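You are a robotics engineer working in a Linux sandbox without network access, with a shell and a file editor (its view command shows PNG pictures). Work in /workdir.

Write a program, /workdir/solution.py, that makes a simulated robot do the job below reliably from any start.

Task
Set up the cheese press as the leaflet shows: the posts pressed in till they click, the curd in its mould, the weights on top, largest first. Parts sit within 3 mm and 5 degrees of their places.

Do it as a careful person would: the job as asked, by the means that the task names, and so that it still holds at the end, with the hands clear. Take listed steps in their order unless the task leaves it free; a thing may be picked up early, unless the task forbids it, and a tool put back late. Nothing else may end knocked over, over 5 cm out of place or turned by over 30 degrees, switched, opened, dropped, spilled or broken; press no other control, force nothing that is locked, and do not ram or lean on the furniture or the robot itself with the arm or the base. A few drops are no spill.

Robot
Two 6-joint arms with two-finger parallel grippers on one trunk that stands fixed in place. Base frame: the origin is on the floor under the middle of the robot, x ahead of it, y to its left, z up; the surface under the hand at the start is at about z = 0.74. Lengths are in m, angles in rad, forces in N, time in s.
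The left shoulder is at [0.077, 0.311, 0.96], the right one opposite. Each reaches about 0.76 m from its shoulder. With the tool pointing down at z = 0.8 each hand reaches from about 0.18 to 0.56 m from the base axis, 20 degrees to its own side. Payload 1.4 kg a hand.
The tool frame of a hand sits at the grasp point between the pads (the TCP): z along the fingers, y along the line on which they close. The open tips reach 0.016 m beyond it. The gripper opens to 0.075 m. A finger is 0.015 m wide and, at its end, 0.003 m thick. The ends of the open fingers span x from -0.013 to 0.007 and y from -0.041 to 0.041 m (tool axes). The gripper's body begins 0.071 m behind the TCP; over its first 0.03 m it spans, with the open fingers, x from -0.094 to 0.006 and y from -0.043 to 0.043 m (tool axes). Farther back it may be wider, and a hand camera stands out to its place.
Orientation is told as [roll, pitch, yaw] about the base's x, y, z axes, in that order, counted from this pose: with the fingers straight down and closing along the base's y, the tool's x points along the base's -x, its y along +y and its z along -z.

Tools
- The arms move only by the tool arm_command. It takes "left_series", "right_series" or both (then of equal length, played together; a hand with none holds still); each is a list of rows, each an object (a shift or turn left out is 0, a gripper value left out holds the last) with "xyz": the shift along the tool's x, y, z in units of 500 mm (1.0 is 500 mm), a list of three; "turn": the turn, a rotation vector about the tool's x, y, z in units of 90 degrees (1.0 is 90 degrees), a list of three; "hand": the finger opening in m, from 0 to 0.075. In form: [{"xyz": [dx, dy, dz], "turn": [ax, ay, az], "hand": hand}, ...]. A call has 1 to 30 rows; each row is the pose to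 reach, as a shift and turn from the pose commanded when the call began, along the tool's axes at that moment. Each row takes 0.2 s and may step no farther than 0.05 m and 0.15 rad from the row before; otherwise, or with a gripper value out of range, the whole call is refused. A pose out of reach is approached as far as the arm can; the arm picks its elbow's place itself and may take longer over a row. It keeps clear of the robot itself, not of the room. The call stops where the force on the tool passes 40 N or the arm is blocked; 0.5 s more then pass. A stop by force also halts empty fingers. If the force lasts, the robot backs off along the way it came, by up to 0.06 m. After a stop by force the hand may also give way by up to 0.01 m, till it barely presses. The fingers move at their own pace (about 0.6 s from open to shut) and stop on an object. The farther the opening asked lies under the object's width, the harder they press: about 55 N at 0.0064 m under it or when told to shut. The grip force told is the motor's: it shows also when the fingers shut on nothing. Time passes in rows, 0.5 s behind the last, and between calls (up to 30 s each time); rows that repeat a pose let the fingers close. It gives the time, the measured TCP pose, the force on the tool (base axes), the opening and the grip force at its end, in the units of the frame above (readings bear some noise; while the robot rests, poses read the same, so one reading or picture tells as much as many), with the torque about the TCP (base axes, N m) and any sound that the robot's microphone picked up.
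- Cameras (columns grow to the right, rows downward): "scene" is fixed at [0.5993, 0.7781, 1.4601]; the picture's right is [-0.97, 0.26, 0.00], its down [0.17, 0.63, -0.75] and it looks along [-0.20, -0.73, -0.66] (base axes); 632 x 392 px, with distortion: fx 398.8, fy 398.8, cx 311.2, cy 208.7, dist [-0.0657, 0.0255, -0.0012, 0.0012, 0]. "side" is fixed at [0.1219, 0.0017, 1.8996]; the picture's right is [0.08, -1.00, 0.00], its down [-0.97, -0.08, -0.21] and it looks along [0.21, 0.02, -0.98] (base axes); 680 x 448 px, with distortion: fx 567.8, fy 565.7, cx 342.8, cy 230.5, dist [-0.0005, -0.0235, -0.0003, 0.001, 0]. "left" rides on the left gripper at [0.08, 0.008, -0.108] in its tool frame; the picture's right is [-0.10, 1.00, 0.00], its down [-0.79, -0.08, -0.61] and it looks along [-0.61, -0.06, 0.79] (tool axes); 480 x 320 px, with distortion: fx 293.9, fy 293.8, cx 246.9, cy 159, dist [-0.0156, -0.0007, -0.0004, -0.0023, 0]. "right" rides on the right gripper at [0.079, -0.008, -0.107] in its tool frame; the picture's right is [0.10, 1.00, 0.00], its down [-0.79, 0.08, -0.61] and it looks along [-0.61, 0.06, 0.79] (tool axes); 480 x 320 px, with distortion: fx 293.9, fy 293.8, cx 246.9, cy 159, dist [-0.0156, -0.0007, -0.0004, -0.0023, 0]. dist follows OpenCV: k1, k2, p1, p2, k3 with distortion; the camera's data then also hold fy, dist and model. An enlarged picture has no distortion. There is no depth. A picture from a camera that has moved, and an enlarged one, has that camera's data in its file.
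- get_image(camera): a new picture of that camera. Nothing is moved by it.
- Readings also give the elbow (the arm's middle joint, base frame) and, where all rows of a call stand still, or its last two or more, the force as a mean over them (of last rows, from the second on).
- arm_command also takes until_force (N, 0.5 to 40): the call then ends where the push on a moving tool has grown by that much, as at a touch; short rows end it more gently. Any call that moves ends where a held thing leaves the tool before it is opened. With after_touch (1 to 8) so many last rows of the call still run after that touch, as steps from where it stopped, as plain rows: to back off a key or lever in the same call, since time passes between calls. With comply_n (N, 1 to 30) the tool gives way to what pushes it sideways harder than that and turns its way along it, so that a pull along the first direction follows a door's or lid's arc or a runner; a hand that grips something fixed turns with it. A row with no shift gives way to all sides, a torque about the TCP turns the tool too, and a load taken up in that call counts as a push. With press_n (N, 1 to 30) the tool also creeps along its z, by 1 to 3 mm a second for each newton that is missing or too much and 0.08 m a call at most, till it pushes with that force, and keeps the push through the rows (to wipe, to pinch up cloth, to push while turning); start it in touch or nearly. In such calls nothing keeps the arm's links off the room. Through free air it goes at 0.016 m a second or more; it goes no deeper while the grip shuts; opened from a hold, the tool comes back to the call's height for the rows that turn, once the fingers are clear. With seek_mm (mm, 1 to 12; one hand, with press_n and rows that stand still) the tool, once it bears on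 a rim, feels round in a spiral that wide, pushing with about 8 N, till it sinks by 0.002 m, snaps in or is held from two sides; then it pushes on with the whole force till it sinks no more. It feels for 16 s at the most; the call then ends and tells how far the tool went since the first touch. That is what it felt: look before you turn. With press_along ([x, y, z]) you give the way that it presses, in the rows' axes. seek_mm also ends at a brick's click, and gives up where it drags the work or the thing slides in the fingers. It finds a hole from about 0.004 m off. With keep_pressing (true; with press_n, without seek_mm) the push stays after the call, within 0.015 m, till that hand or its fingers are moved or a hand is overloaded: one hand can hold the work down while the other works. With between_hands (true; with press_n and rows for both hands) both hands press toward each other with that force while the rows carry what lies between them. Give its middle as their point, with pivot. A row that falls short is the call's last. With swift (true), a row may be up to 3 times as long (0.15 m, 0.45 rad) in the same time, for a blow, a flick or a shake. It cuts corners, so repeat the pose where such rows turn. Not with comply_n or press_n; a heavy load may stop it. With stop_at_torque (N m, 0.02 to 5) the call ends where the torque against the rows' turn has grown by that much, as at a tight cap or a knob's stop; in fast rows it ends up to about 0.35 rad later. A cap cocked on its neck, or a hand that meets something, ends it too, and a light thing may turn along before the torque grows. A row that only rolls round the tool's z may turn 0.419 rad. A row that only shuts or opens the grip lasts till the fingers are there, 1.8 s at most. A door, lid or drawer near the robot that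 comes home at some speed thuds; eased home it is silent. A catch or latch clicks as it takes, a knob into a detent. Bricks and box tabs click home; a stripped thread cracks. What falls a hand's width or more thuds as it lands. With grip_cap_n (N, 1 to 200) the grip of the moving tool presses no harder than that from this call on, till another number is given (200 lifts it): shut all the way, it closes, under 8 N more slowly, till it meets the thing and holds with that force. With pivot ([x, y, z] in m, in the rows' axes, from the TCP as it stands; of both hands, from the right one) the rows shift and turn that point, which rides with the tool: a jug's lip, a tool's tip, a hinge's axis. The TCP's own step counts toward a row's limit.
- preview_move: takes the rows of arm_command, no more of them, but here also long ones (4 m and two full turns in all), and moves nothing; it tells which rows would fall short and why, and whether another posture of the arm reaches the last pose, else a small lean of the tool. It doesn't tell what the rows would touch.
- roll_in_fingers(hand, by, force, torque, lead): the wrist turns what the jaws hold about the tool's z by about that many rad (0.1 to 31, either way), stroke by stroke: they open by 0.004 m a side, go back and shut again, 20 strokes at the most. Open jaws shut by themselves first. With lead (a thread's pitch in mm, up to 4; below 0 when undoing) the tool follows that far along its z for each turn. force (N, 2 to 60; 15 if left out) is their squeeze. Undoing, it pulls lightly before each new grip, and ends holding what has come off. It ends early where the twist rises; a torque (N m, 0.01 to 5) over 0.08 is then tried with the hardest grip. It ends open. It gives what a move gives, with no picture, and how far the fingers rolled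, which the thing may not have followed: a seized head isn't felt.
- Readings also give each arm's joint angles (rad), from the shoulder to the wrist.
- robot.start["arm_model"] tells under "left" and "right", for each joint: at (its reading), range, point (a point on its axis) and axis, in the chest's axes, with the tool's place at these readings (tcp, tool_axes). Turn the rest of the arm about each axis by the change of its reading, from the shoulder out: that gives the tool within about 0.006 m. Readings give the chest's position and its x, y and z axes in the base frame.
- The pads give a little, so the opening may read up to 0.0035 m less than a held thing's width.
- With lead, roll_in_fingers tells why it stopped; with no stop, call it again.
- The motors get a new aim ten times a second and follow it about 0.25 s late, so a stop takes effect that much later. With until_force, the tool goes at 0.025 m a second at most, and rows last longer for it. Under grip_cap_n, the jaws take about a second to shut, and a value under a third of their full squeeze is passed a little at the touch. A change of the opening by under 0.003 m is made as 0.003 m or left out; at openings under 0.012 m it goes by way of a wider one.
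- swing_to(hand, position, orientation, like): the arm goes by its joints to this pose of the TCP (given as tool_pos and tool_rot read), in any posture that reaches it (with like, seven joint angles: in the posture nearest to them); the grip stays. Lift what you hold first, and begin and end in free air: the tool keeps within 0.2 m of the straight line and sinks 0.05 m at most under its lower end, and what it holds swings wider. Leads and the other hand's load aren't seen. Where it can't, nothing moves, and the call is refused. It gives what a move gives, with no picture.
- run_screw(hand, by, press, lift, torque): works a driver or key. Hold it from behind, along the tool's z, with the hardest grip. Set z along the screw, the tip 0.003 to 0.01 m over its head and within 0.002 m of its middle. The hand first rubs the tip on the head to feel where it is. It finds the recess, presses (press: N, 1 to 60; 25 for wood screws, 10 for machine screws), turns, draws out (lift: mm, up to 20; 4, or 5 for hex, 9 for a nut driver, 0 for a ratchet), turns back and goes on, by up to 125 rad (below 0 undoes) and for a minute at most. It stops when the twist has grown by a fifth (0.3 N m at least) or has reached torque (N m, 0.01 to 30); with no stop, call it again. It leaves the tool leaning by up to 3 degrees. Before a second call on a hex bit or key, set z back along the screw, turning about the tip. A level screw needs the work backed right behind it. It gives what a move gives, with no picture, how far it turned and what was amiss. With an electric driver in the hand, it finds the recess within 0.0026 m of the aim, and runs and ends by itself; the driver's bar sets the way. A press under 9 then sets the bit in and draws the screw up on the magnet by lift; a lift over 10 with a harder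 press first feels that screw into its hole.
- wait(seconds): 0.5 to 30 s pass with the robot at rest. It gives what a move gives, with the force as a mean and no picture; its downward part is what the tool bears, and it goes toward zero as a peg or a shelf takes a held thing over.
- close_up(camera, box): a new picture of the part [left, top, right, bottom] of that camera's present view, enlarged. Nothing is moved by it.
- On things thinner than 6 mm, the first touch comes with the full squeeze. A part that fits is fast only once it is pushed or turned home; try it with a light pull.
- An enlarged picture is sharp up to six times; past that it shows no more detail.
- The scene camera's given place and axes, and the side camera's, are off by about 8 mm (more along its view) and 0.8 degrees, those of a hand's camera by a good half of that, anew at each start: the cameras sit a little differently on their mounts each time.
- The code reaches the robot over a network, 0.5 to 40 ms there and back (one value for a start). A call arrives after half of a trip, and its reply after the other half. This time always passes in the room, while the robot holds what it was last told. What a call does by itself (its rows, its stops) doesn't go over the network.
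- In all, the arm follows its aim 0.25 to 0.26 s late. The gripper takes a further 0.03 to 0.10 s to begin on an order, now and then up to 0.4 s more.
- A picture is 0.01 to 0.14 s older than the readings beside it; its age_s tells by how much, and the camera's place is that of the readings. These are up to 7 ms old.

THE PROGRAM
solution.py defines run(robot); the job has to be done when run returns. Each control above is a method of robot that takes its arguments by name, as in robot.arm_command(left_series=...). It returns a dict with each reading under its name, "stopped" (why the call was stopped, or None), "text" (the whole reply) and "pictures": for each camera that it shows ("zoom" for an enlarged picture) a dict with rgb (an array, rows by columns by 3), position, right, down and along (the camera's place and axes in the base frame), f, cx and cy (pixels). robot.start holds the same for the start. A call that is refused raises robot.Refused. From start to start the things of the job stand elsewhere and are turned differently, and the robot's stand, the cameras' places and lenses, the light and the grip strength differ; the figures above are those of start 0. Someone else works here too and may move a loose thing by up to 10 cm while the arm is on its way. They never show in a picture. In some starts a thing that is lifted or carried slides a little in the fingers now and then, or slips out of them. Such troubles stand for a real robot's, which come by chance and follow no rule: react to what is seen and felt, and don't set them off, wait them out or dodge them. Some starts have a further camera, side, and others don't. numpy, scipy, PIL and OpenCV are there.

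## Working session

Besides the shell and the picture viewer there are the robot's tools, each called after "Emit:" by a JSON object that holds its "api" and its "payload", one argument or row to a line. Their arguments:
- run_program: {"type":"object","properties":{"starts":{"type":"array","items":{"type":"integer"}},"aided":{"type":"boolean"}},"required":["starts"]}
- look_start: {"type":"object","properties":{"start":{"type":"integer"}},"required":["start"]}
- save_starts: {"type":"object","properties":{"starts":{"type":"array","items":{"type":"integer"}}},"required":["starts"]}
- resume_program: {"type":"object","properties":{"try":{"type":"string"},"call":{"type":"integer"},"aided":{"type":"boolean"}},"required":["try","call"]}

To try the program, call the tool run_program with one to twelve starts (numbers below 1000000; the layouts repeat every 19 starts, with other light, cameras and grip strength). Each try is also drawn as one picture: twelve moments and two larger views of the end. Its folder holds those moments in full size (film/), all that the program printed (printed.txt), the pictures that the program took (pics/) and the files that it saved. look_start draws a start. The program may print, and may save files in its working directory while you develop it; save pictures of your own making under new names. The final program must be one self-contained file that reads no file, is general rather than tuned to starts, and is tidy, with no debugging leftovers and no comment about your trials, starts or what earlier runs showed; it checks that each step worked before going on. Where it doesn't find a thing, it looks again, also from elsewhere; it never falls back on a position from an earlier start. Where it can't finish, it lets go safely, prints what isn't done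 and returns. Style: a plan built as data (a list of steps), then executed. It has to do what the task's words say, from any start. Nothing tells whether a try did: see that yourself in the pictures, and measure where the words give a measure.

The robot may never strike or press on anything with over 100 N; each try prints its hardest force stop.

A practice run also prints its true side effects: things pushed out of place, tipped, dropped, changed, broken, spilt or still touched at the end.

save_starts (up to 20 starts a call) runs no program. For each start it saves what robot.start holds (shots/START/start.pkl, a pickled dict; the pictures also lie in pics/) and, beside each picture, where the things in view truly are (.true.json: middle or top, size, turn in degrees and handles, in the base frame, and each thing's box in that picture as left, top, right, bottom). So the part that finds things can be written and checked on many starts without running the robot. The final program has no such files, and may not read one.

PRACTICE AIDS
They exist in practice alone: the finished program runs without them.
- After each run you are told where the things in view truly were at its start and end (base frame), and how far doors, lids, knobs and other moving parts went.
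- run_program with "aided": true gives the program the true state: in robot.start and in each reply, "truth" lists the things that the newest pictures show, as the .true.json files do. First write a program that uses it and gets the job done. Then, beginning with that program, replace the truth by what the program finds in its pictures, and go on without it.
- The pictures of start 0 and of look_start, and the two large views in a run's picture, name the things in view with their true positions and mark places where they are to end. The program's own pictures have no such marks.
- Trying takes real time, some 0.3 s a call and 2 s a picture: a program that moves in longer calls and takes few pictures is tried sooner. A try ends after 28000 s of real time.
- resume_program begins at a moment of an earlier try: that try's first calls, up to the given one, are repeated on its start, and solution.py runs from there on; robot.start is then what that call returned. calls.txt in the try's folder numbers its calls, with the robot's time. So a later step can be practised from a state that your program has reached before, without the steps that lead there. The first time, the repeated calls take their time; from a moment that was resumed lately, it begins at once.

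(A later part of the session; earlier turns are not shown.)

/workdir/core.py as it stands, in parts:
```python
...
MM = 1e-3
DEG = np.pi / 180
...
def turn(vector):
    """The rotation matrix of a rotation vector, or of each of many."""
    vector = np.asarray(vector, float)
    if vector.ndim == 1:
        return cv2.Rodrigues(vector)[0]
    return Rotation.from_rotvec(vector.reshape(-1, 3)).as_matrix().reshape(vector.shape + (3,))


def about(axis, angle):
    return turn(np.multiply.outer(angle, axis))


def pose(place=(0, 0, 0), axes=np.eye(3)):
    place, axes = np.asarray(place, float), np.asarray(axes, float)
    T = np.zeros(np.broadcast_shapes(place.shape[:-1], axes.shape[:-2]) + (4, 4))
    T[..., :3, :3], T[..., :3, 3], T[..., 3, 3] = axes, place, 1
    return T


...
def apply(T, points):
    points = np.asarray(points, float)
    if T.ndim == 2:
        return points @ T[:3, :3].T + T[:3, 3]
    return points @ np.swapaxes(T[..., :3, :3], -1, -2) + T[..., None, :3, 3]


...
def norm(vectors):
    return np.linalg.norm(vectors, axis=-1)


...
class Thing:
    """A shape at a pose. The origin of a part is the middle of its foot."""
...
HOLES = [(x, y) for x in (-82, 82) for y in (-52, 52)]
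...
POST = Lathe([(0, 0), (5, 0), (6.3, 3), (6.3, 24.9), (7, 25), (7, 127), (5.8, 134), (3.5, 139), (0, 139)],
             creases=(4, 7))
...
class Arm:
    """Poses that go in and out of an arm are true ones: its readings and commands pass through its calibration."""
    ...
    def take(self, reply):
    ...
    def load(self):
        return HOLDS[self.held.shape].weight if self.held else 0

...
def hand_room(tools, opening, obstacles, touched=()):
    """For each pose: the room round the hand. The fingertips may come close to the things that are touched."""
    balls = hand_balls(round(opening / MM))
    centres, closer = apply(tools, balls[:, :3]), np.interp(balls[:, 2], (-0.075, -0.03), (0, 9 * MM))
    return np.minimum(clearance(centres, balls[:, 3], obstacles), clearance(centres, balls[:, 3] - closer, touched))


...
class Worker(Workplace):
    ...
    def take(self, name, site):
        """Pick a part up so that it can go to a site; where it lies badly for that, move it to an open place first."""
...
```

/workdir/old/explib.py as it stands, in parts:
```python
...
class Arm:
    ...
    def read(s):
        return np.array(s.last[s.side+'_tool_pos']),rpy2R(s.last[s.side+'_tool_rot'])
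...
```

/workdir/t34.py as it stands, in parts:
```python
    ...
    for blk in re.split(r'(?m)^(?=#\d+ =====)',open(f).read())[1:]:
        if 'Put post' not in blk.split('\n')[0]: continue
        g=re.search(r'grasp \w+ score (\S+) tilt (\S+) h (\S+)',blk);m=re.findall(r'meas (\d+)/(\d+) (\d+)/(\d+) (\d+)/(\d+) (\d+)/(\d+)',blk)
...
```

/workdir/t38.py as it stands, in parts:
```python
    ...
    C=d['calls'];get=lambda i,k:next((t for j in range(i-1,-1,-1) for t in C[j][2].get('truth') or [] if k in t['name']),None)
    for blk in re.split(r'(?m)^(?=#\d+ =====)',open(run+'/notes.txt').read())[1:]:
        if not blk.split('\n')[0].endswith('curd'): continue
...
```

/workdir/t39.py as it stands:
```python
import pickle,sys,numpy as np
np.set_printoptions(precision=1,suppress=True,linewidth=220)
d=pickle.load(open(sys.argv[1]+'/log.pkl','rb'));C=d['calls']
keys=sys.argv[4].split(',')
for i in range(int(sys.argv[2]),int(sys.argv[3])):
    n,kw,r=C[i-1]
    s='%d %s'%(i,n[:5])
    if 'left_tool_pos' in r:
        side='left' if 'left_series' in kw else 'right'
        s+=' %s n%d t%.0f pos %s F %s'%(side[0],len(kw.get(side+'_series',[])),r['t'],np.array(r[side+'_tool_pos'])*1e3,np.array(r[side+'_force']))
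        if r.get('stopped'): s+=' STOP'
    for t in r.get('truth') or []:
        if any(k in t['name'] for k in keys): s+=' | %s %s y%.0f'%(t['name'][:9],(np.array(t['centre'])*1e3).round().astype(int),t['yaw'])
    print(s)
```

```bash
cd /workdir; cat > t40.py <<'EOF'
import pickle,sys,numpy as np
from core import *
np.set_printoptions(precision=1,suppress=True,linewidth=220)
d=pickle.load(open(sys.argv[1]+'/log.pkl','rb'));C=d['calls'];i=int(sys.argv[2])
n,kw,r=C[i-1];side='left' if 'left_series' in kw else 'right'
prev=[c[2] for c in C[:i-1] if 'left_tool_pos' in c[2]][-1]
class R: start=d['start']
arm=Arm(R,side);arm.take(prev);T0=arm.reading
posts=[np.array(t['centre']) for t in C[i-2][2]['truth'] if 'post' in t['name']]
print(np.array(posts)*1e3,'open',arm.opening)
for row in kw[side+'_series'][:14]:
    T=T0@pose(np.array(row['xyz'])*.5,turn(np.array(row['turn'])*np.pi/2))
    print(T[:3,3]*1e3,'z axis',T[:3,2].round(2).tolist(),[round(hand_room(T[None],arm.opening,[Thing(POST,pose(p-[0,0,.0695]))])[0]*1e3,1) for p in posts])
print({k:v for k,v in r.items() if k not in('truth','pictures')}['text'][:1500])
EOF
python t40.py runs/031_start158 562; python t39.py runs/031_start158 548 563 'post' | cut -c1-260
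```

```text
[[610. 370. 818.]
 [473. -72. 826.]
 [577.  92. 825.]
 [577. -72. 825.]] open 0.0259
[487.1 -58.8 895. ] z axis [0.47, -0.44, -0.76] [np.float64(60.0), np.float64(-3.5), np.float64(60.0), np.float64(60.0)]
[494.2 -36.5 897.4] z axis [0.47, -0.41, -0.78] [np.float64(60.0), np.float64(18.5), np.float64(60.0), np.float64(60.0)]
[502.6  -2.9 900.9] z axis [0.48, -0.37, -0.8] [np.float64(60.0), np.float64(51.2), np.float64(60.0), np.float64(60.0)]
[508.8  34.3 904.9] z axis [0.48, -0.32, -0.82] [np.float64(60.0), np.float64(60.0), np.float64(60.0), np.float64(60.0)]
[511.8  71.2 908.8] z axis [0.47, -0.27, -0.84] [np.float64(60.0), np.float64(60.0), np.float64(43.3), np.float64(60.0)]
[511.7 107.4 912.9] z axis [0.46, -0.23, -0.86] [np.float64(60.0), np.float64(60.0), np.float64(47.4), np.float64(60.0)]
[508.6 142.7 916.9] z axis [0.45, -0.18, -0.87] [np.float64(60.0), np.float64(60.0), np.float64(60.0), np.float64(60.0)]
[502.6 176.8 920.9] z axis [0.43, -0.14, -0.89] [np.float64(60.0), np.float64(60.0), np.float64(60.0), np.float64(60.0)]
[493.8 209.5 925. ] z axis [0.41, -0.1, -0.91] [np.float64(60.0), np.float64(60.0), np.float64(60.0), np.float64(60.0)]
[482.5 240.6 929. ] z axis [0.39, -0.07, -0.92] [np.float64(60.0), np.float64(60.0), np.float64(60.0), np.float64(60.0)]
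[468.9 269.8 933.1] z axis [0.36, -0.04, -0.93] [np.float64(60.0), np.float64(60.0), np.float64(60.0), np.float64(60.0)]
[453.1 296.9 937.2] z axis [0.33, -0.01, -0.95] [np.float64(60.0), np.float64(60.0), np.float64(60.0), np.float64(60.0)]
[435.4 321.8 941.2] z axis [0.29, 0.01, -0.96] [np.float64(60.0), np.float64(60.0), np.float64(60.0), np.float64(60.0)]
[416.1 344.4 945.3] z axis [0.26, 0.03, -0.97] [np.float64(60.0), np.float64(60.0), np.float64(60.0), np.float64(60.0)]
t: 788.0
left_tool_pos: [0.2396, 0.4346, 0.9806]
left_tool_rot: [0.01, 0.002, 0.579]
left_force: [1.7, 0.5, 1.2]
left_wrist_torque: [-0.02, 0.01, 0.02]
left_gripper_width: 0.0259
left_finger_force: 0.1
left_joint angles: [-0.627, -0.014, 0.0, 1.836, 1.319, 1.581, -0.047]
left_elbow: [0.0729, 0.3099, 1.2239]
right_tool_pos: [0.3642, -0.1769, 0.8614]
right_tool_rot: [0.074, -0.669, 0.672]
right_force: [-0.3, -0.9, 0.1]
right_wrist_torque: [0.0, 0.02, 0.01]
right_gripper_width: 0.0259
right_finger_force: 0.1
right_joint angles: [0.269, -0.003, 0.0, 2.424, 0.117, 1.257, -0.33]
right_elbow: [0.0783, -0.2951, 1.2243]
left joints allow a turn about the tool's z of: [2.094, -2.269]
chest position: [-0.0, 0.0, 0.9599]
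chest axes: [[1.0, 0.0, 0.0], [0.0, 1.0, 0.0], [0.0, 0.0, 1.0]]
stops so far: 2
548 close | press pos [610 370 818] y-90 | press pos [475 -69 880] y-136 | press pos [577  92 825] y-101 | press pos [577 -72 825] y-91
549 arm_c l n3 t771 pos [480.1 -71.3 877.1] F [ 0.5 -0.7  0.1] | press pos [610 370 818] y-90 | press pos [477 -69 878] y-136 | press pos [577  92 825] y-101 | press pos [577 -72 825] y-91
550 arm_c l n3 t772 pos [478.5 -71.  872.5] F [-0.2 -0.5 -0.3] | press pos [610 370 818] y-90 | press pos [476 -68 873] y-136 | press pos [577  92 825] y-101 | press pos [577 -72 825] y-91
551 arm_c l n3 t773 pos [479.7 -70.8 868.2] F [ 4.5 -2.3 -0.3] | press pos [610 370 818] y-90 | press pos [476 -69 868] y-136 | press pos [577  92 825] y-101 | press pos [577 -72 825] y-91
552 arm_c l n3 t774 pos [479.4 -71.7 862.7] F [ 0.1 -0.1 -0.2] | press pos [610 370 818] y-90 | press pos [477 -69 863] y-136 | press pos [577  92 825] y-101 | press pos [577 -72 825] y-91
553 arm_c l n3 t776 pos [478.9 -71.9 860.6] F [ 0.7 -0.3  0.3] | press pos [610 370 818] y-90 | press pos [476 -68 861] y-136 | press pos [577  92 825] y-101 | press pos [577 -72 825] y-91
554 arm_c l n3 t777 pos [479.4 -70.2 856.6] F [-5.5  4.3 -0.3] | press pos [610 370 818] y-90 | press pos [476 -68 857] y-136 | press pos [577  92 825] y-101 | press pos [577 -72 825] y-91
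555 arm_c l n3 t778 pos [480.2 -71.9 858.1] F [-2.2  2.  -1.6] | press pos [610 370 818] y-90 | press pos [477 -69 859] y-136 | press pos [577  92 825] y-101 | press pos [577 -72 825] y-91
556 close | press pos [610 370 818] y-90 | press pos [477 -69 859] y-136 | press pos [577  92 825] y-101 | press pos [577 -72 825] y-91
557 close | press pos [610 370 818] y-90 | press pos [477 -69 859] y-136 | press pos [577  92 825] y-101 | press pos [577 -72 825] y-91
558 arm_c l n4 t780 pos [481.8 -72.9 859.2] F [-0.5  0.2 -0.5] | press pos [610 370 818] y-90 | press pos [473 -72 826] y-127 | press pos [577  92 825] y-101 | press pos [577 -72 825] y-91
559 arm_c l n5 t782 pos [483.1 -70.  894. ] F [ 0.2 -0.6 -0.9] | press pos [610 370 818] y-90 | press pos [473 -72 826] y-127 | press pos [577  92 825] y-101 | press pos [577 -72 825] y-91
560 close | press pos [610 370 818] y-90 | press pos [473 -72 826] y-127 | press pos [577  92 825] y-101 | press pos [577 -72 825] y-91
561 close | press pos [610 370 818] y-90 | press pos [473 -72 826] y-127 | press pos [577  92 825] y-101 | press pos [577 -72 825] y-91
562 arm_c l n23 t788 pos [239.6 434.6 980.6] F [1.7 0.5 1.2] | press pos [616 384 818] y-88 | press pos [480 -19 826] y-132 | press pos [599 136 825] y-106 | press pos [585 -27 825] y-96
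```

```bash
cd /workdir; cat src/e_vision.py; grep -n -A32 "^def refit" src/g_find.py; cat fake.py; cat v1.py
```

```text
# ---------------------------------------------------------------- fitting outlines to pictures

class View:
    """An undistorted picture with the pose of its camera, and the hand that carries the camera."""

    def __init__(self, picture):
        self.rgb = picture['rgb']
        self.focal, self.centre = picture['f'], np.array([picture['cx'], picture['cy']])
        axes = Rotation.from_matrix(np.c_[picture['right'], picture['down'], picture['along']]).as_matrix()
        self.pose = pose(picture['position'], axes)
        self.tones = cv2.GaussianBlur(np.sqrt(self.rgb.astype(np.float32) + 8) * 16, (0, 0), 0.8)
        self.joints = self.hand = self.mount = None
        self.ignored = ()  # things of which it shows too little to be trusted

    @property
    def place(self):
        return self.pose[:3, 3]

    def project(self, points):
        local = apply(inv(self.pose), points)
        return local[..., :2] / np.maximum(local[..., 2:], 1e-3) * self.focal + self.centre

    def scale(self, point):
        """Pixels to a metre at a point."""
        return self.focal / max((point - self.place) @ self.pose[:3, 2], 0.03)

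    def on_level(self, pixels, height):
        rays = np.c_[(pixels - self.centre) / self.focal, np.ones(len(pixels))] @ self.pose[:3, :3].T
        return self.place + rays * (height - self.place[2]) / np.minimum(rays[:, 2:], -0.05)

    def sample(self, image, pixels):
        pixels = pixels.astype(np.float32)
        return cv2.remap(image, pixels[..., 0], pixels[..., 1], cv2.INTER_LINEAR, borderMode=cv2.BORDER_REPLICATE)

    def sees(self, points, others=()):
        pixels = self.project(points)
        seen = ((pixels > 4) & (pixels < np.array(self.rgb.shape[1::-1]) - 5)).all(1)
        blocks = [(thing, 0.7 * MM) for thing in others]
        if self.hand:
            blocks.append((Thing(self.hand, self.pose @ inv(self.mount)), 1.5 * MM))
        return seen & unhidden(points, self.place, blocks, seen)


def unhidden(points, eye, blocks, asked):
    """Which of the points asked for are behind none of the blocks: things, each grown by a margin."""
    free = asked.copy()
    way = points - eye
    for thing, margin in blocks:
        towards = thing.middle - eye
        nearest = way * np.clip(way @ towards / (way * way).sum(1), 0, 1)[:, None]
        close = np.flatnonzero(free & (norm(nearest - towards) < thing.shape.size + margin))
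        if len(close):
            back = inv(thing.pose)
            free[close] = ~thing.shape.hides(apply(back, points[close]), apply(back, eye), margin)
    return free


def outline(thing, view, others=()):
    """Points on a thing's visible edges (in its own frame), their pixels, and the edges' normals in the picture."""
    eye = apply(inv(thing.pose), view.place)
    points, tangents = thing.shape.edges(eye, 6 / view.scale(thing.middle))
    shown = view.sees(apply(thing.pose, points), [other for other in others if other is not thing])
    shown[shown] = ~thing.shape.hides(points[shown], eye, -0.1 * MM)
    points, tangents = points[shown], tangents[shown]
    pixels = view.project(apply(thing.pose, points))
    along = view.project(apply(thing.pose, points + 0.1 * MM * tangents)) - pixels
    return points, pixels, along[:, ::-1] * [-1, 1] / (norm(along)[:, None] + 1e-12)


def crossings(view, pixels, normals, reach):
    """Along each normal, the offsets and strengths of the picture's edges that run across it."""
    offsets = np.arange(-reach - 2, reach + 3)
    across = pixels[:, None] + offsets[:, None] * normals[:, None]
    left, middle, right = (view.sample(view.tones, across + side * normals[:, None, ::-1] * [1, -1])
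                           for side in (-1.5, 0, 1.5))
    mean = (left + middle + right) / 3
    slope = norm(mean[:, 2:] - mean[:, :-2]) / 2
    before, at, after = slope[:, :-2], slope[:, 1:-1], slope[:, 2:]
    strength = at - norm(left - right)[:, 2:-2] / 3
    peak = (at >= before) & (at > after) & (strength > 0.8)
    exact = offsets[2:-2] + peak * 0.5 * (before - after) / np.minimum(before - 2 * at + after, -1e-6)
    return exact, strength * peak


@dataclass
class Freedom:
    """Things and views that may move together, by about sigma along and round the axes of a frame."""
    members: list
    frame: np.ndarray
    sigma: np.ndarray


@dataclass
class Match:
    found: dict              # for each thing and view, the edge points that were found and that were looked for
    information: np.ndarray  # the inverse covariance of the freedoms

    def count(self, thing, views=None):
        counts = [count for (t, view), count in self.found.items() if t is thing and (not views or view in views)]
        return np.sum(counts + [(0, 0)], axis=0)

    def quality(self, thing, views=None):
        found, sought = self.count(thing, views)
        return found / (sought + 5)

    def worst(self, thing):
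        """The quality in the view that bears a thing out least."""
        return min([(found + 4) / (sought + 5) for (t, _), (found, sought) in self.found.items() if t is thing] or [0])


def fit(things, views, freedoms, others=(), reach=5 * MM):
    """Move the members of the freedoms till the things' outlines lie on the edges in the views."""
    others = set(things) | set(others)
    weights = np.concatenate([freedom.sigma for freedom in freedoms]) ** -2.0
    moved = np.zeros(len(weights))
    widths = [reach]
    while widths[-1] > 0.35 * MM:
        widths.append(widths[-1] / 1.6)
    for width in widths:
        traces = []
        for thing, view in itertools.product(things, views):
            points, pixels, normals = outline(thing, view, others)
            if len(points) and thing not in view.ignored:
                blur = max(1.2, width * view.scale(thing.middle))
                traces.append((thing, view, points, pixels, normals, blur,
                               *crossings(view, pixels, normals, int(2 * blur + 2))))
        for _ in range(3):
            information, pull, found = np.diag(weights), -weights * moved, {}
            for thing, view, points, pixels, normals, blur, offsets, strengths in traces:
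                world = apply(thing.pose, points)
                local = apply(inv(view.pose), world)
                misses = offsets - ((view.project(world) - pixels) * normals).sum(1)[:, None]
                best = (strengths / (strengths + 6) * np.exp(-0.5 * (misses / blur) ** 2)).argmax(1)
                miss, strength = (values[np.arange(len(best)), best] for values in (misses, strengths))
                trust = strength / (strength + 4) * np.clip(1 - (miss / 2 / blur) ** 2, 0, 1) ** 2 / blur ** 2
                shift = np.c_[normals, -(normals * local[:, :2]).sum(1) / local[:, 2]] * view.focal / local[:, 2:]
                shift = shift @ view.pose[:3, :3].T
                slopes = np.zeros((len(points), len(freedoms), 6))
                for i, freedom in enumerate(freedoms):
                    sign = (thing in freedom.members) - (view in freedom.members)
                    if sign:
                        axes, origin = freedom.frame[:3, :3], freedom.frame[:3, 3]
                        slopes[:, i] = sign * np.c_[shift @ axes, np.cross(world - origin, shift) @ axes]
                slopes = slopes.reshape(len(points), -1)
                information += slopes.T @ (slopes * trust[:, None])
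                pull += slopes.T @ (trust * miss)
                found[thing, view] = ((np.abs(miss) < 1.1 * blur) & (strength > 1.2)).sum(), len(points)
            change = np.linalg.solve(information, pull)
            moved += change
            for freedom, step in zip(freedoms, change.reshape(-1, 6)):
                motion = freedom.frame @ pose(step[:3], turn(step[3:])) @ inv(freedom.frame)
                freedom.frame = motion @ freedom.frame
                for member in freedom.members:
                    member.pose = motion @ member.pose
    return Match(found, information)


def loose(thing, shift, angle):
    """The freedom of one thing about its middle, along the room's axes."""
    return Freedom([thing], pose(thing.middle), spread(shift, angle))


def slide(thing, view, others=(), reach=15 * MM):
    """The shift across a view, within reach, that lays a thing's outline best on the picture's edges."""
    points, pixels, normals = outline(thing, view, others)
    if len(points) < 10:
        return np.zeros(3)
    scale = view.scale(thing.middle)
    step = max(1.5, reach * scale / 14)
    steps = np.arange(-reach * scale // step, reach * scale // step + 1) * step
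    shifts = np.stack(np.meshgrid(steps, steps), -1).reshape(-1, 2)
    smooth = cv2.GaussianBlur(view.tones, (0, 0), 0.6 * step)
    gx, gy = (view.sample(cv2.Sobel(smooth, -1, *order, scale=step / 16), pixels[:, None] + shifts)
              for order in ((1, 0), (0, 1)))
    nx, ny = normals.T[..., None, None]
    strength = np.maximum(norm(gx * nx + gy * ny) - 2 * norm(gx * ny - gy * nx), 0)
    score = (strength / (strength + 3)).mean(0) * (1 - 0.1 * (norm(shifts) / (reach * scale)) ** 2)
    return view.pose[:3, :2] @ shifts[score.argmax()] / scale


def along_axis(thing, views, others, offsets):
    """Of some shifts along a thing's own axis, the one that lays its outline best on the pictures' edges."""
    others = [other for other in others if other is not thing]

    def support(offset):
        moved, total = Thing(thing.shape, thing.pose @ pose(Z * offset)), 0
        for view in views:
            points, pixels, normals = outline(moved, view, others)
            if len(points):
                strengths = crossings(view, pixels, normals, round(max(1.5, MM * view.scale(moved.middle))))[1].max(1)
                total += (strengths / (strengths + 3) - 0.35).sum()
        return total

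    return max(offsets, key=support)


def refit(thing, views, others, frame, sigma, swings):
    """Follow a thing that may have slid along its axis or swung about a frame's y axis; give the fit's quality."""
    others = [other for other in others if other is not thing]
    best = -1, None
    for angle in swings:
        trial = Thing(thing.shape, frame @ pose(axes=about(Y, angle)) @ inv(frame) @ thing.pose)
        match = fit([trial], views, [Freedom([trial], frame, sigma)], others, 4 * MM)
        slid = along_axis(trial, views, others, np.arange(-39, 7, 1.5) * MM)
        if abs(slid) > 2 * MM:
            moved = Thing(thing.shape, trial.pose @ pose(Z * slid))
            again = fit([moved], views, [Freedom([moved], frame, sigma)], others, 3 * MM)
            if again.count(moved) @ [1, -0.5] > match.count(trial) @ [1, -0.5]:
                trial, match = moved, again
        best = max(best, (match.quality(trial) - 0.06 * bool(angle), trial.pose), key=by_score)
        if match.worst(trial) > 0.72:
            break
    quality, thing.pose = best
    return quality


# offline smoke test: a robot with perfect joints and black pictures, true things put in by hand
from tplan import *
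import core
core.print=lambda *a:None
for h in HOLDS.values(): h.weight=0
class Fake:
    class Refused(Exception): pass
    def __init__(s,start):
        s.start=start;s.state=dict(start);s.state['stopped']=None;s.calls=[];s.T={};s.rows=0
        for k in('left','right'): s.T[k]=pose(start[k+'_tool_pos'],Rotation.from_euler('xyz',start[k+'_tool_rot']).as_matrix()@FINGERS_DOWN)
        s.M={k:inv(s.T[k])@View(start['pictures'][k]).pose for k in s.T}
    def arm_command(s,**kw):
        s.calls.append(kw)
        for k in s.T:
            T0=s.T[k]
            for r in kw.get(k+'_series',[]):
                T=T0@pose(np.array(r.get('xyz',[0,0,0]))*.5,turn(np.array(r.get('turn',[0.,0,0]))*np.pi/2));g=gap(T,s.T[k]);s.rows+=1
                assert norm(g[:3])<=0.05 and norm(g[3:])<=0.15,g
                s.T[k]=T
                if 'hand' in r: s.state[k+'_gripper_width']=r['hand'] or s.width
            s.state[k+'_tool_pos']=s.T[k][:3,3];s.state[k+'_tool_rot']=Rotation.from_matrix(s.T[k][:3,:3]@FINGERS_DOWN).as_euler('xyz')
            m=1 if k=='left' else -1;q=backward(np.array(s.start['chest position'])+[0.06,0.3*m,0],s.T[k])
            s.state[k+'_joint angles']=[-m*q[0],q[1],0,q[2],q[3],m*q[4]+np.pi/2,m*q[5]]
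        return dict(s.state)
    def close_up(s,camera,box):
        s.calls.append(box);C=s.T[camera]@s.M[camera];z=480/(box[2]-box[0])
        return {'pictures':{'zoom':dict(rgb=np.zeros((320,480,3),np.uint8),f=294*z,cx=(247-box[0])*z,cy=(159-box[1])*z,position=C[:3,3],right=C[:3,0],down=C[:3,1],along=C[:3,2])}}
def one(s):
    r=Fake(pickle.load(open(f'shots/{s}/start.pkl','rb')));P=Worker(r);W=world(s);t=time.time();o=[]
    for a in P.arms: a.move(a.station(*REST))
    P.things={'the '+{'large':'large weight','middle':'middle weight','small':'small weight'}.get(k,k) if 'post' not in k else f'post {int(k[4])+1}':v for k,v in W.items()}
    far=max(W['rack'].place[0],W['base'].place[0])/MM+45
    P.fixtures.append(Thing(Convex([(x,y,z) for y in(-300,300) for x,z in((far,740),(far+135,1010),(far+400,1010),(far+400,740))]),np.eye(4)))
    P.middles={a:np.array([.4,.28*a.outward,.75]) for a in P.arms}
    P.check_base=lambda *a:None;P.spot=lambda *a:True;P.check_grip=lambda *a:None;P.measure=lambda *a:1
    def note(k,*a):
        if k=='pushed': P.arms[0].sounds='snap'
        if k=='grasp' and a[0].score<0.6: o.append(f'{step.part} g{a[0].score:.1f}')
        if k=='grasp' and type(step) is Press: o.append(f'P{a[0].arm.side[0]}{a[0].score:.1f}/{np.degrees(np.arcsin(a[0].tool[2,0]))*-1:.0f}')
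        if k=='closed' and type(step) is Put and a[0].side!=('left' if step.part[4:8] not in('plat','larg','midd','smal') else 'right'): o.append(f'{step.part} by {a[0].side}')
        if k in('trouble','staged'): o.append(f'{step.part} {k} {a[0] if a else ""}')
    P.note=note
    holes=sorted(HOLES,key=lambda h:-norm(apply(W['base'].pose,np.r_[h,0]*MM)-P.arms[0].axis))
    for step in leaflet_steps(holes):
        r.width=HOLDS[P.things[step.part].shape].width*MM
        try: P.do(step)
        except Trouble as e: o.append(f'FAIL {e}');break
    return f'{s} {list(dict.fromkeys(o))} calls {len(r.calls)} t {time.time()-t:.0f}'
if __name__=='__main__':
    with mp.Pool(2) as P:
        for l in P.imap(one,eval(sys.argv[1])): print(l,flush=True)
from replay import *
from dev import sheet
import sys
run=sys.argv[1];calls=eval(sys.argv[2]);sc=float(sys.argv[3]) if len(sys.argv)>3 else 1
m,F,r=record(run,run+'/sol.py',max(calls)+1,min(calls))
ims=[];lab=[]
for c in calls:
    fs=[f for f in F if f['call']==c]
    f=fs[-1] if fs[-1]['who']=='measure' else max(fs,key=lambda f:f['q'][0])
    for i in range(len(f['views'])): ims.append(paint(m,f,i,sc));lab.append(f"{c} {f['who']} {f['q'][0]:.2f}")
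sheet(ims,2,labels=lab)
```

```bash
cd /workdir; python t39.py runs/031_start158 512 535 'post' | sed 's/| press pos \[610 370 818\] y-90//; s/| press pos \[577  92 825\] y-101 | press pos \[577 -72 825\] y-91//' | cut -c1-200; ls runs/031_start158/pics | grep -E "^5(2|3)" | head -20
```

```text
512 close  | press pos [610 310 818] y-90 
513 arm_c l n3 t724 pos [612.7 307.3 816.1] F [-0.6  0.4 -0.3]  | press pos [610 310 818] y-90 
514 arm_c l n4 t726 pos [613.  307.1 815.2] F [-1.7 -1.   1. ]  | press pos [610 309 819] y-90 
515 arm_c l n6 t727 pos [608.2 306.  854.2] F [-0.2  0.  -1.7]  | press pos [605 309 857] y-90 
516 arm_c l n3 t728 pos [611.7 306.4 867.5] F [ 0.5  0.2 -0.7]  | press pos [608 308 870] y-90 
517 close  | press pos [608 308 870] y-90 
518 arm_c l n30 t735 pos [476.3 -72.3 891.5] F [-1.   0.8 -0.6]  | press pos [473 -70 892] y-135 
519 arm_c l n2 t736 pos [476.9 -73.9 871.3] F [-0.4  0.3  0.3]  | press pos [474 -70 872] y-135 
520 arm_c r n16 t740 pos [ 365.4 -177.2  862.4] F [ 3.2 -0.1  0.8]  | press pos [474 -70 872] y-135 
521 close  | press pos [474 -70 872] y-135 
522 close  | press pos [474 -70 872] y-135 
523 arm_c l n3 t742 pos [476.6 -74.  857.2] F [-1.1  1.1 -0.5]  | press pos [474 -71 858] y-135 
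524 arm_c l n3 t743 pos [476.8 -74.9 855.6] F [ 0.9 -1.9 -0.9]  | press pos [474 -71 856] y-135 
525 arm_c l n3 t744 pos [475.7 -75.2 853.7] F [ 1.1 -1.2 -0.7]  | press pos [474 -71 854] y-135 
526 close  | press pos [474 -71 854] y-135 
527 close  | press pos [474 -71 854] y-135 
528 arm_c l n4 t747 pos [474.9 -72.8 871.7] F [ 3.6 -2.6  0.5]  | press pos [472 -69 871] y-136 
529 arm_c l n3 t748 pos [475.2 -72.9 879.6] F [ 1.9  0.1 -1.2]  | press pos [472 -70 879] y-136 
530 arm_c l n3 t749 pos [477.  -74.3 884.1] F [ 4.1 -3.1 -1. ]  | press pos [475 -71 884] y-136 
531 arm_c l n3 t750 pos [476.6 -73.3 881.4] F [ 1.6 -0.8 -0.5]  | press pos [474 -71 881] y-136 
532 arm_c l n3 t751 pos [476.1 -73.1 880.2] F [ 1.  -1.  -0.2]  | press pos [473 -70 880] y-136 
533 close  | press pos [473 -70 880] y-136 
534 close  | press pos [473 -70 880] y-136 
520_zoom.json
520_zoom.png
521_zoom.json
521_zoom.png
524_zoom.json
524_zoom.png
525_zoom.json
525_zoom.png
530_zoom.json
530_zoom.png
537_zoom.json
537_zoom.png
```

```bash
cd /workdir; cat replay.py | head -70; OMP_NUM_THREADS=1 python v1.py runs/031_start158 '[522,527,534]' 1.3
```

```text
"""Replay a logged run through a solution file. usage: replay(run, sol, hook); fits are recorded in FITS with the call number."""
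import pickle,glob,os,sys,copy,numpy as np,types,cv2
from PIL import Image
class Done(BaseException): pass
class Replayer:
    class Refused(Exception): pass
    def __init__(s,run,until=10**9):
        d=pickle.load(open(f'{run}/log.pkl','rb'));s.start=d['start'];s.log=d['calls'];s.calls=[];s.until=until
        files=sorted(glob.glob(f'{run}/pics/*_zoom.png'),key=lambda f:int(os.path.basename(f).split('_')[0]));k=0
        for name,kw,r in s.log:
            if name=='close_up' and 'pictures' in r: r['pictures']['zoom']['file']=files[k];k+=1
    def __getattr__(s,name):
        def call(**kw):
            i=len(s.calls)
            if i>=min(len(s.log),s.until): raise Done
            n,k,r=s.log[i]
            if n!=name: print('DIVERGED at',i+1,n,name);raise Done
            s.calls.append(0)
            if 'refused' in r: raise s.Refused(r['refused'])
            if n=='close_up':
                p=dict(r['pictures']['zoom']);p['rgb']=np.array(Image.open(p['file']).convert('RGB'));return dict(r,pictures={'zoom':p})
            return r
        return call
def module(path):
    src=open(path).read()
    if 'import pickle as _pickle' in src: src=src[:src.index('import pickle as _pickle')]
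    m=types.ModuleType('sol');sys.modules['sol']=m;exec(compile(src,path,'exec'),m.__dict__);return m
def record(run,sol,until=10**9,since=0):
    m=module(sol);r=Replayer(run,until);F=[];fit=m.fit
    def snap(xs): return [copy.copy(x) for x in xs]
    def spy(things,views,freedoms,others=(),reach=0.005):
        if len(r.calls)<since: return fit(things,views,freedoms,others,reach)
        before=snap(things),snap(views);match=fit(things,views,freedoms,others,reach)
        F.append(dict(call=len(r.calls),who=sys._getframe(1).f_code.co_name,before=before,things=snap(things),views=snap(views),others=snap([o for o in others if o not in things]),q=[match.quality(t) for t in things]));return match
    m.fit=spy
    try: m.run(r)
    except Done: pass
    except Exception as e: print('ended:',repr(e))
    return m,F,r
def paint(m,f,i,scale=1,crop=None):
    v=f['views'][i];im=cv2.resize(v.rgb,None,fx=scale,fy=scale,interpolation=cv2.INTER_CUBIC)
    for t in f['things']:
        for p in m.outline(t,v,f['others']+f['things'])[1]: cv2.circle(im,tuple(np.round(((p+0.5)*scale-0.5)*16).astype(int).tolist()),12,(255,0,255),-1,cv2.LINE_AA,4)
    if crop is not None:
        c=((v.project(crop[0])+.5)*scale).astype(int);h=crop[1];im=np.pad(im,((h,h),(h,h),(0,0)))[c[1]:c[1]+2*h,c[0]:c[0]+2*h]
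    return im
```

View /workdir/v/a.png

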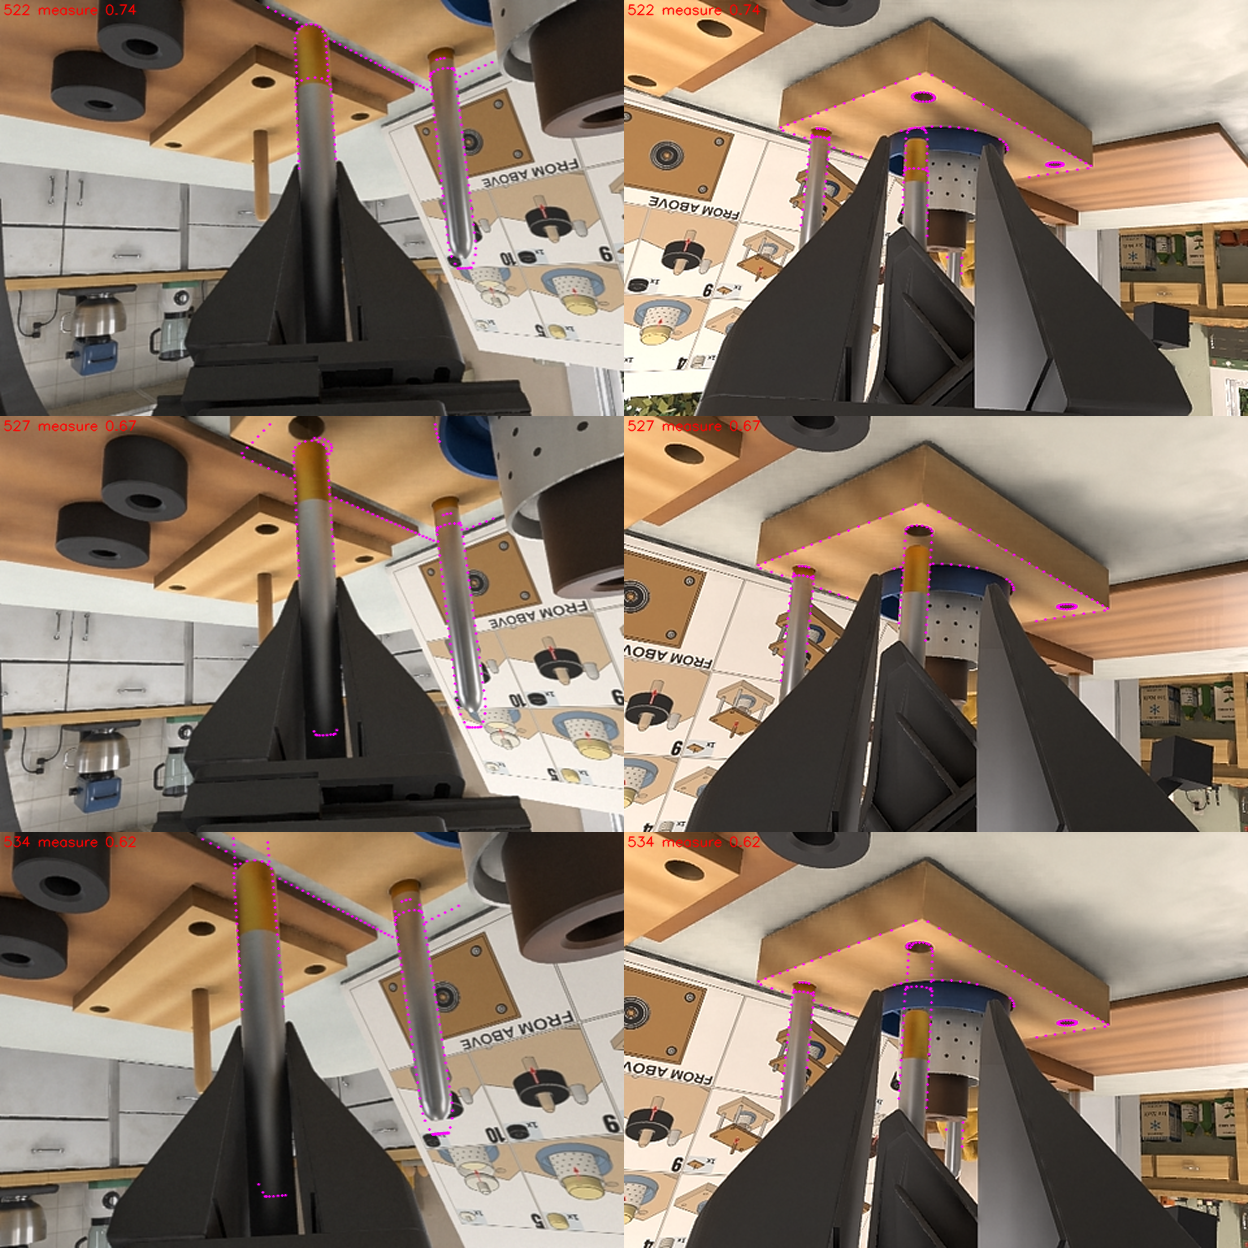

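```bash
cd /workdir; cat > t41.py <<'EOF'
import pickle,sys,glob,re,numpy as np
from core import *
np.set_printoptions(precision=1,suppress=True,linewidth=220,floatmode='fixed',sign=' ')
rows=[]
for run in sorted(sum([glob.glob('runs/'+p+'_*') for p in sys.argv[1:]],[])):
    try: d=pickle.load(open(run+'/log.pkl','rb'))
    except Exception: continue
    C=d['calls']
    for blk in re.split(r'(?m)^(?=#\d+ =====)',open(run+'/notes.txt').read())[1:]:
        head=blk.split('\n')[0]
        if 'Put post' not in head: continue
        tilt=re.findall(r'tilt (-?\d+) h (\d+)',blk);E=[];N=[]
        for m in re.finditer(r'#(\d+) meas ((?:\d+/\d+ )+)hand \[(.*?)\] off \[(.*?)\] lean (\S+)',blk):
            i=int(m[1]);cnt=[tuple(map(int,c.split('/'))) for c in m[2].split()];off=np.array(m[4].split(),float)
            T=C[i-1][2]['truth'];b=next((t for t in T if 'base' in t['name']),None)
            if not b: continue
            B=pose(b['centre'],about(Z,b['yaw']*DEG));hs=np.array([apply(B,np.r_[h,0]*MM) for h in HOLES])
            ps=[np.array(t['centre']) for t in T if 'post' in t['name']]
            best=min(((norm((p-h)*[1,1,0]*1e3-off*[1,1,0])+0.05*abs((p[2]-.8258)*1e3-off[2]),p,h) for p in ps for h in hs if p[2]>0.8255 or off[2]<2),key=lambda x:x[0],default=None)
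            if not best: continue
            _,p,h=best;e=off-np.r_[(p-h)[:2],p[2]-0.8258]*1e3
            nv=len(cnt)//(2 if head.endswith('1') else 3);nv=max(nv,2)
            if float(m[5])<1.5 and off[2]>15 or abs(e[2])>4: E.append(e);N.append((nv,cnt[nv][1]))
        if E: E=np.array(E);rows.append((np.abs(E[:,2]).max(),norm(E[:,:2]).max(),run[5:].replace('start',''),head[-6:],tilt[0],N))
for r in sorted(rows,key=lambda r:-r[0]-r[1])[:25]: print('z %.1f xy %.1f'%r[:2],*r[2:])
print(len(rows));
for lo,hi in((0,20),(20,40),(40,60),(60,90),(90,999)):
    k=[r for r in rows if lo<=min(n[1] for n in r[5])<hi]
    if k: print(lo,hi,len(k),'z',np.percentile([r[0] for r in k],[50,90,100]),'xy',np.percentile([r[1] for r in k],[50,90,100]))
EOF
OMP_NUM_THREADS=1 python t41.py 028 029 031 | cut -c1-200; grep -h "grip q" runs/02[5-9]_*/notes.txt runs/031_*/notes.txt | awk -F'[][]' '{split($2,a," "); n=sqrt(a[1]^2+a[3]^2); if(n>7) print}' | cut -c1-100
```

```text
z 18.0 xy 39.5 028_120 post 1 ('50', '80') [(2, 12)]
z 35.0 xy 4.6 031_158 post 3 ('40', '68') [(2, 37), (2, 57), (2, 38), (2, 38), (2, 39)]
z 23.8 xy 6.9 029_177 post 3 ('35', '68') [(2, 56), (2, 35), (2, 36), (2, 37), (2, 38), (2, 40)]
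z 25.8 xy 2.5 031_184 post 1 ('40', '68') [(3, 0), (3, 0), (3, 0), (3, 0), (3, 0)]
z 19.8 xy 2.8 029_155 post 1 ('40', '68') [(2, 0), (2, 51), (2, 58)]
z 5.4 xy 11.3 029_160 post 1 ('35', '80') [(2, 24), (2, 24), (2, 29), (2, 28), (2, 25), (2, 27), (2, 26), (2, 21), (2, 23), (2, 23), (2, 26), (2, 16), (2, 33), (2, 34), (2, 34), (2, 33), (2, 36), (2, 
z 5.7 xy 9.4 031_187 post 4 ('15', '80') [(2, 59), (2, 44)]
z 8.0 xy 5.4 029_153 post 1 ('15', '80') [(2, 50), (2, 55), (2, 56), (2, 57), (2, 57), (2, 70)]
z 10.4 xy 1.6 031_179 post 1 ('35', '80') [(3, 0), (3, 0)]
z 10.8 xy 0.6 031_182 post 1 ('40', '68') [(3, 0), (3, 0)]
z 9.4 xy 1.6 029_170 post 2 ('30', '80') [(2, 57), (2, 53), (2, 60)]
z 7.2 xy 3.2 029_172 post 1 ('15', '80') [(2, 53), (2, 56), (2, 66)]
z 8.2 xy 1.3 028_138 post 4 ('35', '80') [(2, 84), (2, 81), (2, 80), (2, 93)]
z 7.5 xy 1.4 029_167 post 4 ('30', '80') [(2, 60), (2, 82), (2, 82)]
z 6.8 xy 2.0 031_187 post 1 ('15', '80') [(2, 52), (2, 52), (2, 51), (2, 50), (2, 53), (3, 0)]
z 7.3 xy 1.2 028_135 post 1 ('35', '80') [(2, 32), (2, 32), (2, 31)]
z 6.0 xy 1.8 028_141 post 1 ('25', '80') [(2, 15), (2, 52), (2, 52)]
z 1.3 xy 5.7 028_145 post 3 ('15', '80') [(2, 63), (2, 58), (2, 58), (2, 59), (2, 60), (2, 59), (2, 59)]
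z 4.5 xy 2.4 028_146 post 3 ('15', '80') [(2, 65), (2, 65), (2, 64), (2, 64)]
z 5.4 xy 1.5 029_157 post 2 ('40', '68') [(2, 33), (2, 55), (2, 55), (2, 61)]
z 5.2 xy 1.7 031_177 post 4 ('35', '68') [(2, 75), (2, 95), (2, 102), (2, 99), (2, 98), (2, 96)]
z 5.0 xy 1.8 031_187 post 3 ('15', '80') [(2, 62), (2, 61), (2, 58)]
z 5.7 xy 1.0 031_185 post 2 ('15', '80') [(2, 58), (2, 57), (2, 57), (2, 58)]
z 0.6 xy 6.0 031_185 post 3 ('15', '80') [(2, 65), (2, 65), (2, 64)]
z 1.2 xy 4.8 031_180 post 2 ('15', '80') [(2, 58), (2, 55), (2, 57), (2, 55), (2, 54), (2, 54), (2, 55), (2, 54)]
137
0 20 19 z [  1.8  18.4  25.8] xy [  1.8   4.5  39.5]
20 40 25 z [  1.0   6.5  35.0] xy [ 2.0  3.0  6.9]
40 60 49 z [ 0.8  5.1  9.4] xy [ 1.8  4.6  9.4]
60 90 33 z [ 0.8  3.9  8.2] xy [ 1.9  3.1  6.0]
90 999 11 z [ 0.5  0.9  1.0] xy [ 1.4  2.0  2.6]
#1145 grip q 0.75 [ -5.    0.2   7.1  -0.6 -19.4   0.4] open 55.8
#435 grip q 0.70 [ 4.7 -0.2  7.2  0.2 -0.6 -0.1] open 13.0
#580 grip q 0.64 [11.5 -0.5 -2.4  0.2  7.4 -0.1] open 12.8
#590 grip q 0.84 [-10.4   1.1   2.2  -1.8  -7.4   0.5] open 12.8
#392 grip q 0.81 [ 6.  -1.3  7.1  0.8  0.3 -0.6] open 12.8
#386 grip q 0.77 [18.8  0.1 14.  -0.1  0.1  0.2] open 13.0
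#402 grip q 0.78 [ 27.6   2.8 -42.6  -0.6  26.4   1.2] open 12.2
#365 grip q 0.81 [ 4.  -0.2  6.4  0.1 -0.8 -0.1] open 12.7
#548 grip q 0.87 [ 5.4 -0.4  8.2  0.2 -1.1 -0.1] open 13.0
#613 grip q 0.79 [ 7.   0.5  8.5 -0.3  1.   0.2] open 12.7
#617 grip q 0.83 [-1.8 -0.8  8.3  0.4 -4.  -0.2] open 12.7
#500 grip q 0.77 [ 2.  -0.7  7.3  0.7 -0.2 -0.2] open 12.8
#414 grip q 0.67 [14.5  0.3 14.4 -0.2  2.3  0.1] open 12.9
#636 grip q 0.70 [ 4.9  0.1 -5.7  0.   6.   0. ] open 12.9
#682 grip q 0.72 [ 5.6 -0.1  4.6  1.6 -2.   1.1] open 13.3
#523 grip q 0.88 [ 3.9 -0.2  6.9  0.4 -0.2 -0.2] open 13.0
#298 grip q 0.66 [ 7.   0.6  0.4 -0.5  6.6 -0.2] open 37.7
#408 grip q 0.82 [ 5.4 -0.5  8.9  0.7 -1.9 -0.3] open 13.0
#596 grip q 0.72 [10.1 -0.3 17.6  0.  -0.  -0.1] open 12.9
#527 grip q 0.71 [14.5 -0.  21.6 -0.2  0.5  0. ] open 12.6
#358 grip q 0.80 [ 4.7 -0.2  9.   0.1 -0.7 -0.1] open 13.0
#381 grip q 0.70 [ 6.  -0.1  8.7 -0.1 -0.3 -0. ] open 12.9
#362 grip q 0.68 [16.7  1.  19.7 -0.4 -0.3  0.3] open 13.0
#392 grip q 0.73 [ 0.3 -0.7  7.   0.6 -0.1 -0.2] open 12.9
#452 grip q 0.73 [-3.3 -0.7  6.2  0.6 -2.4 -0.2] open 12.9
#557 grip q 0.68 [12.4  3.6  3.1 -2.1  8.8  0.7] open 12.9
```

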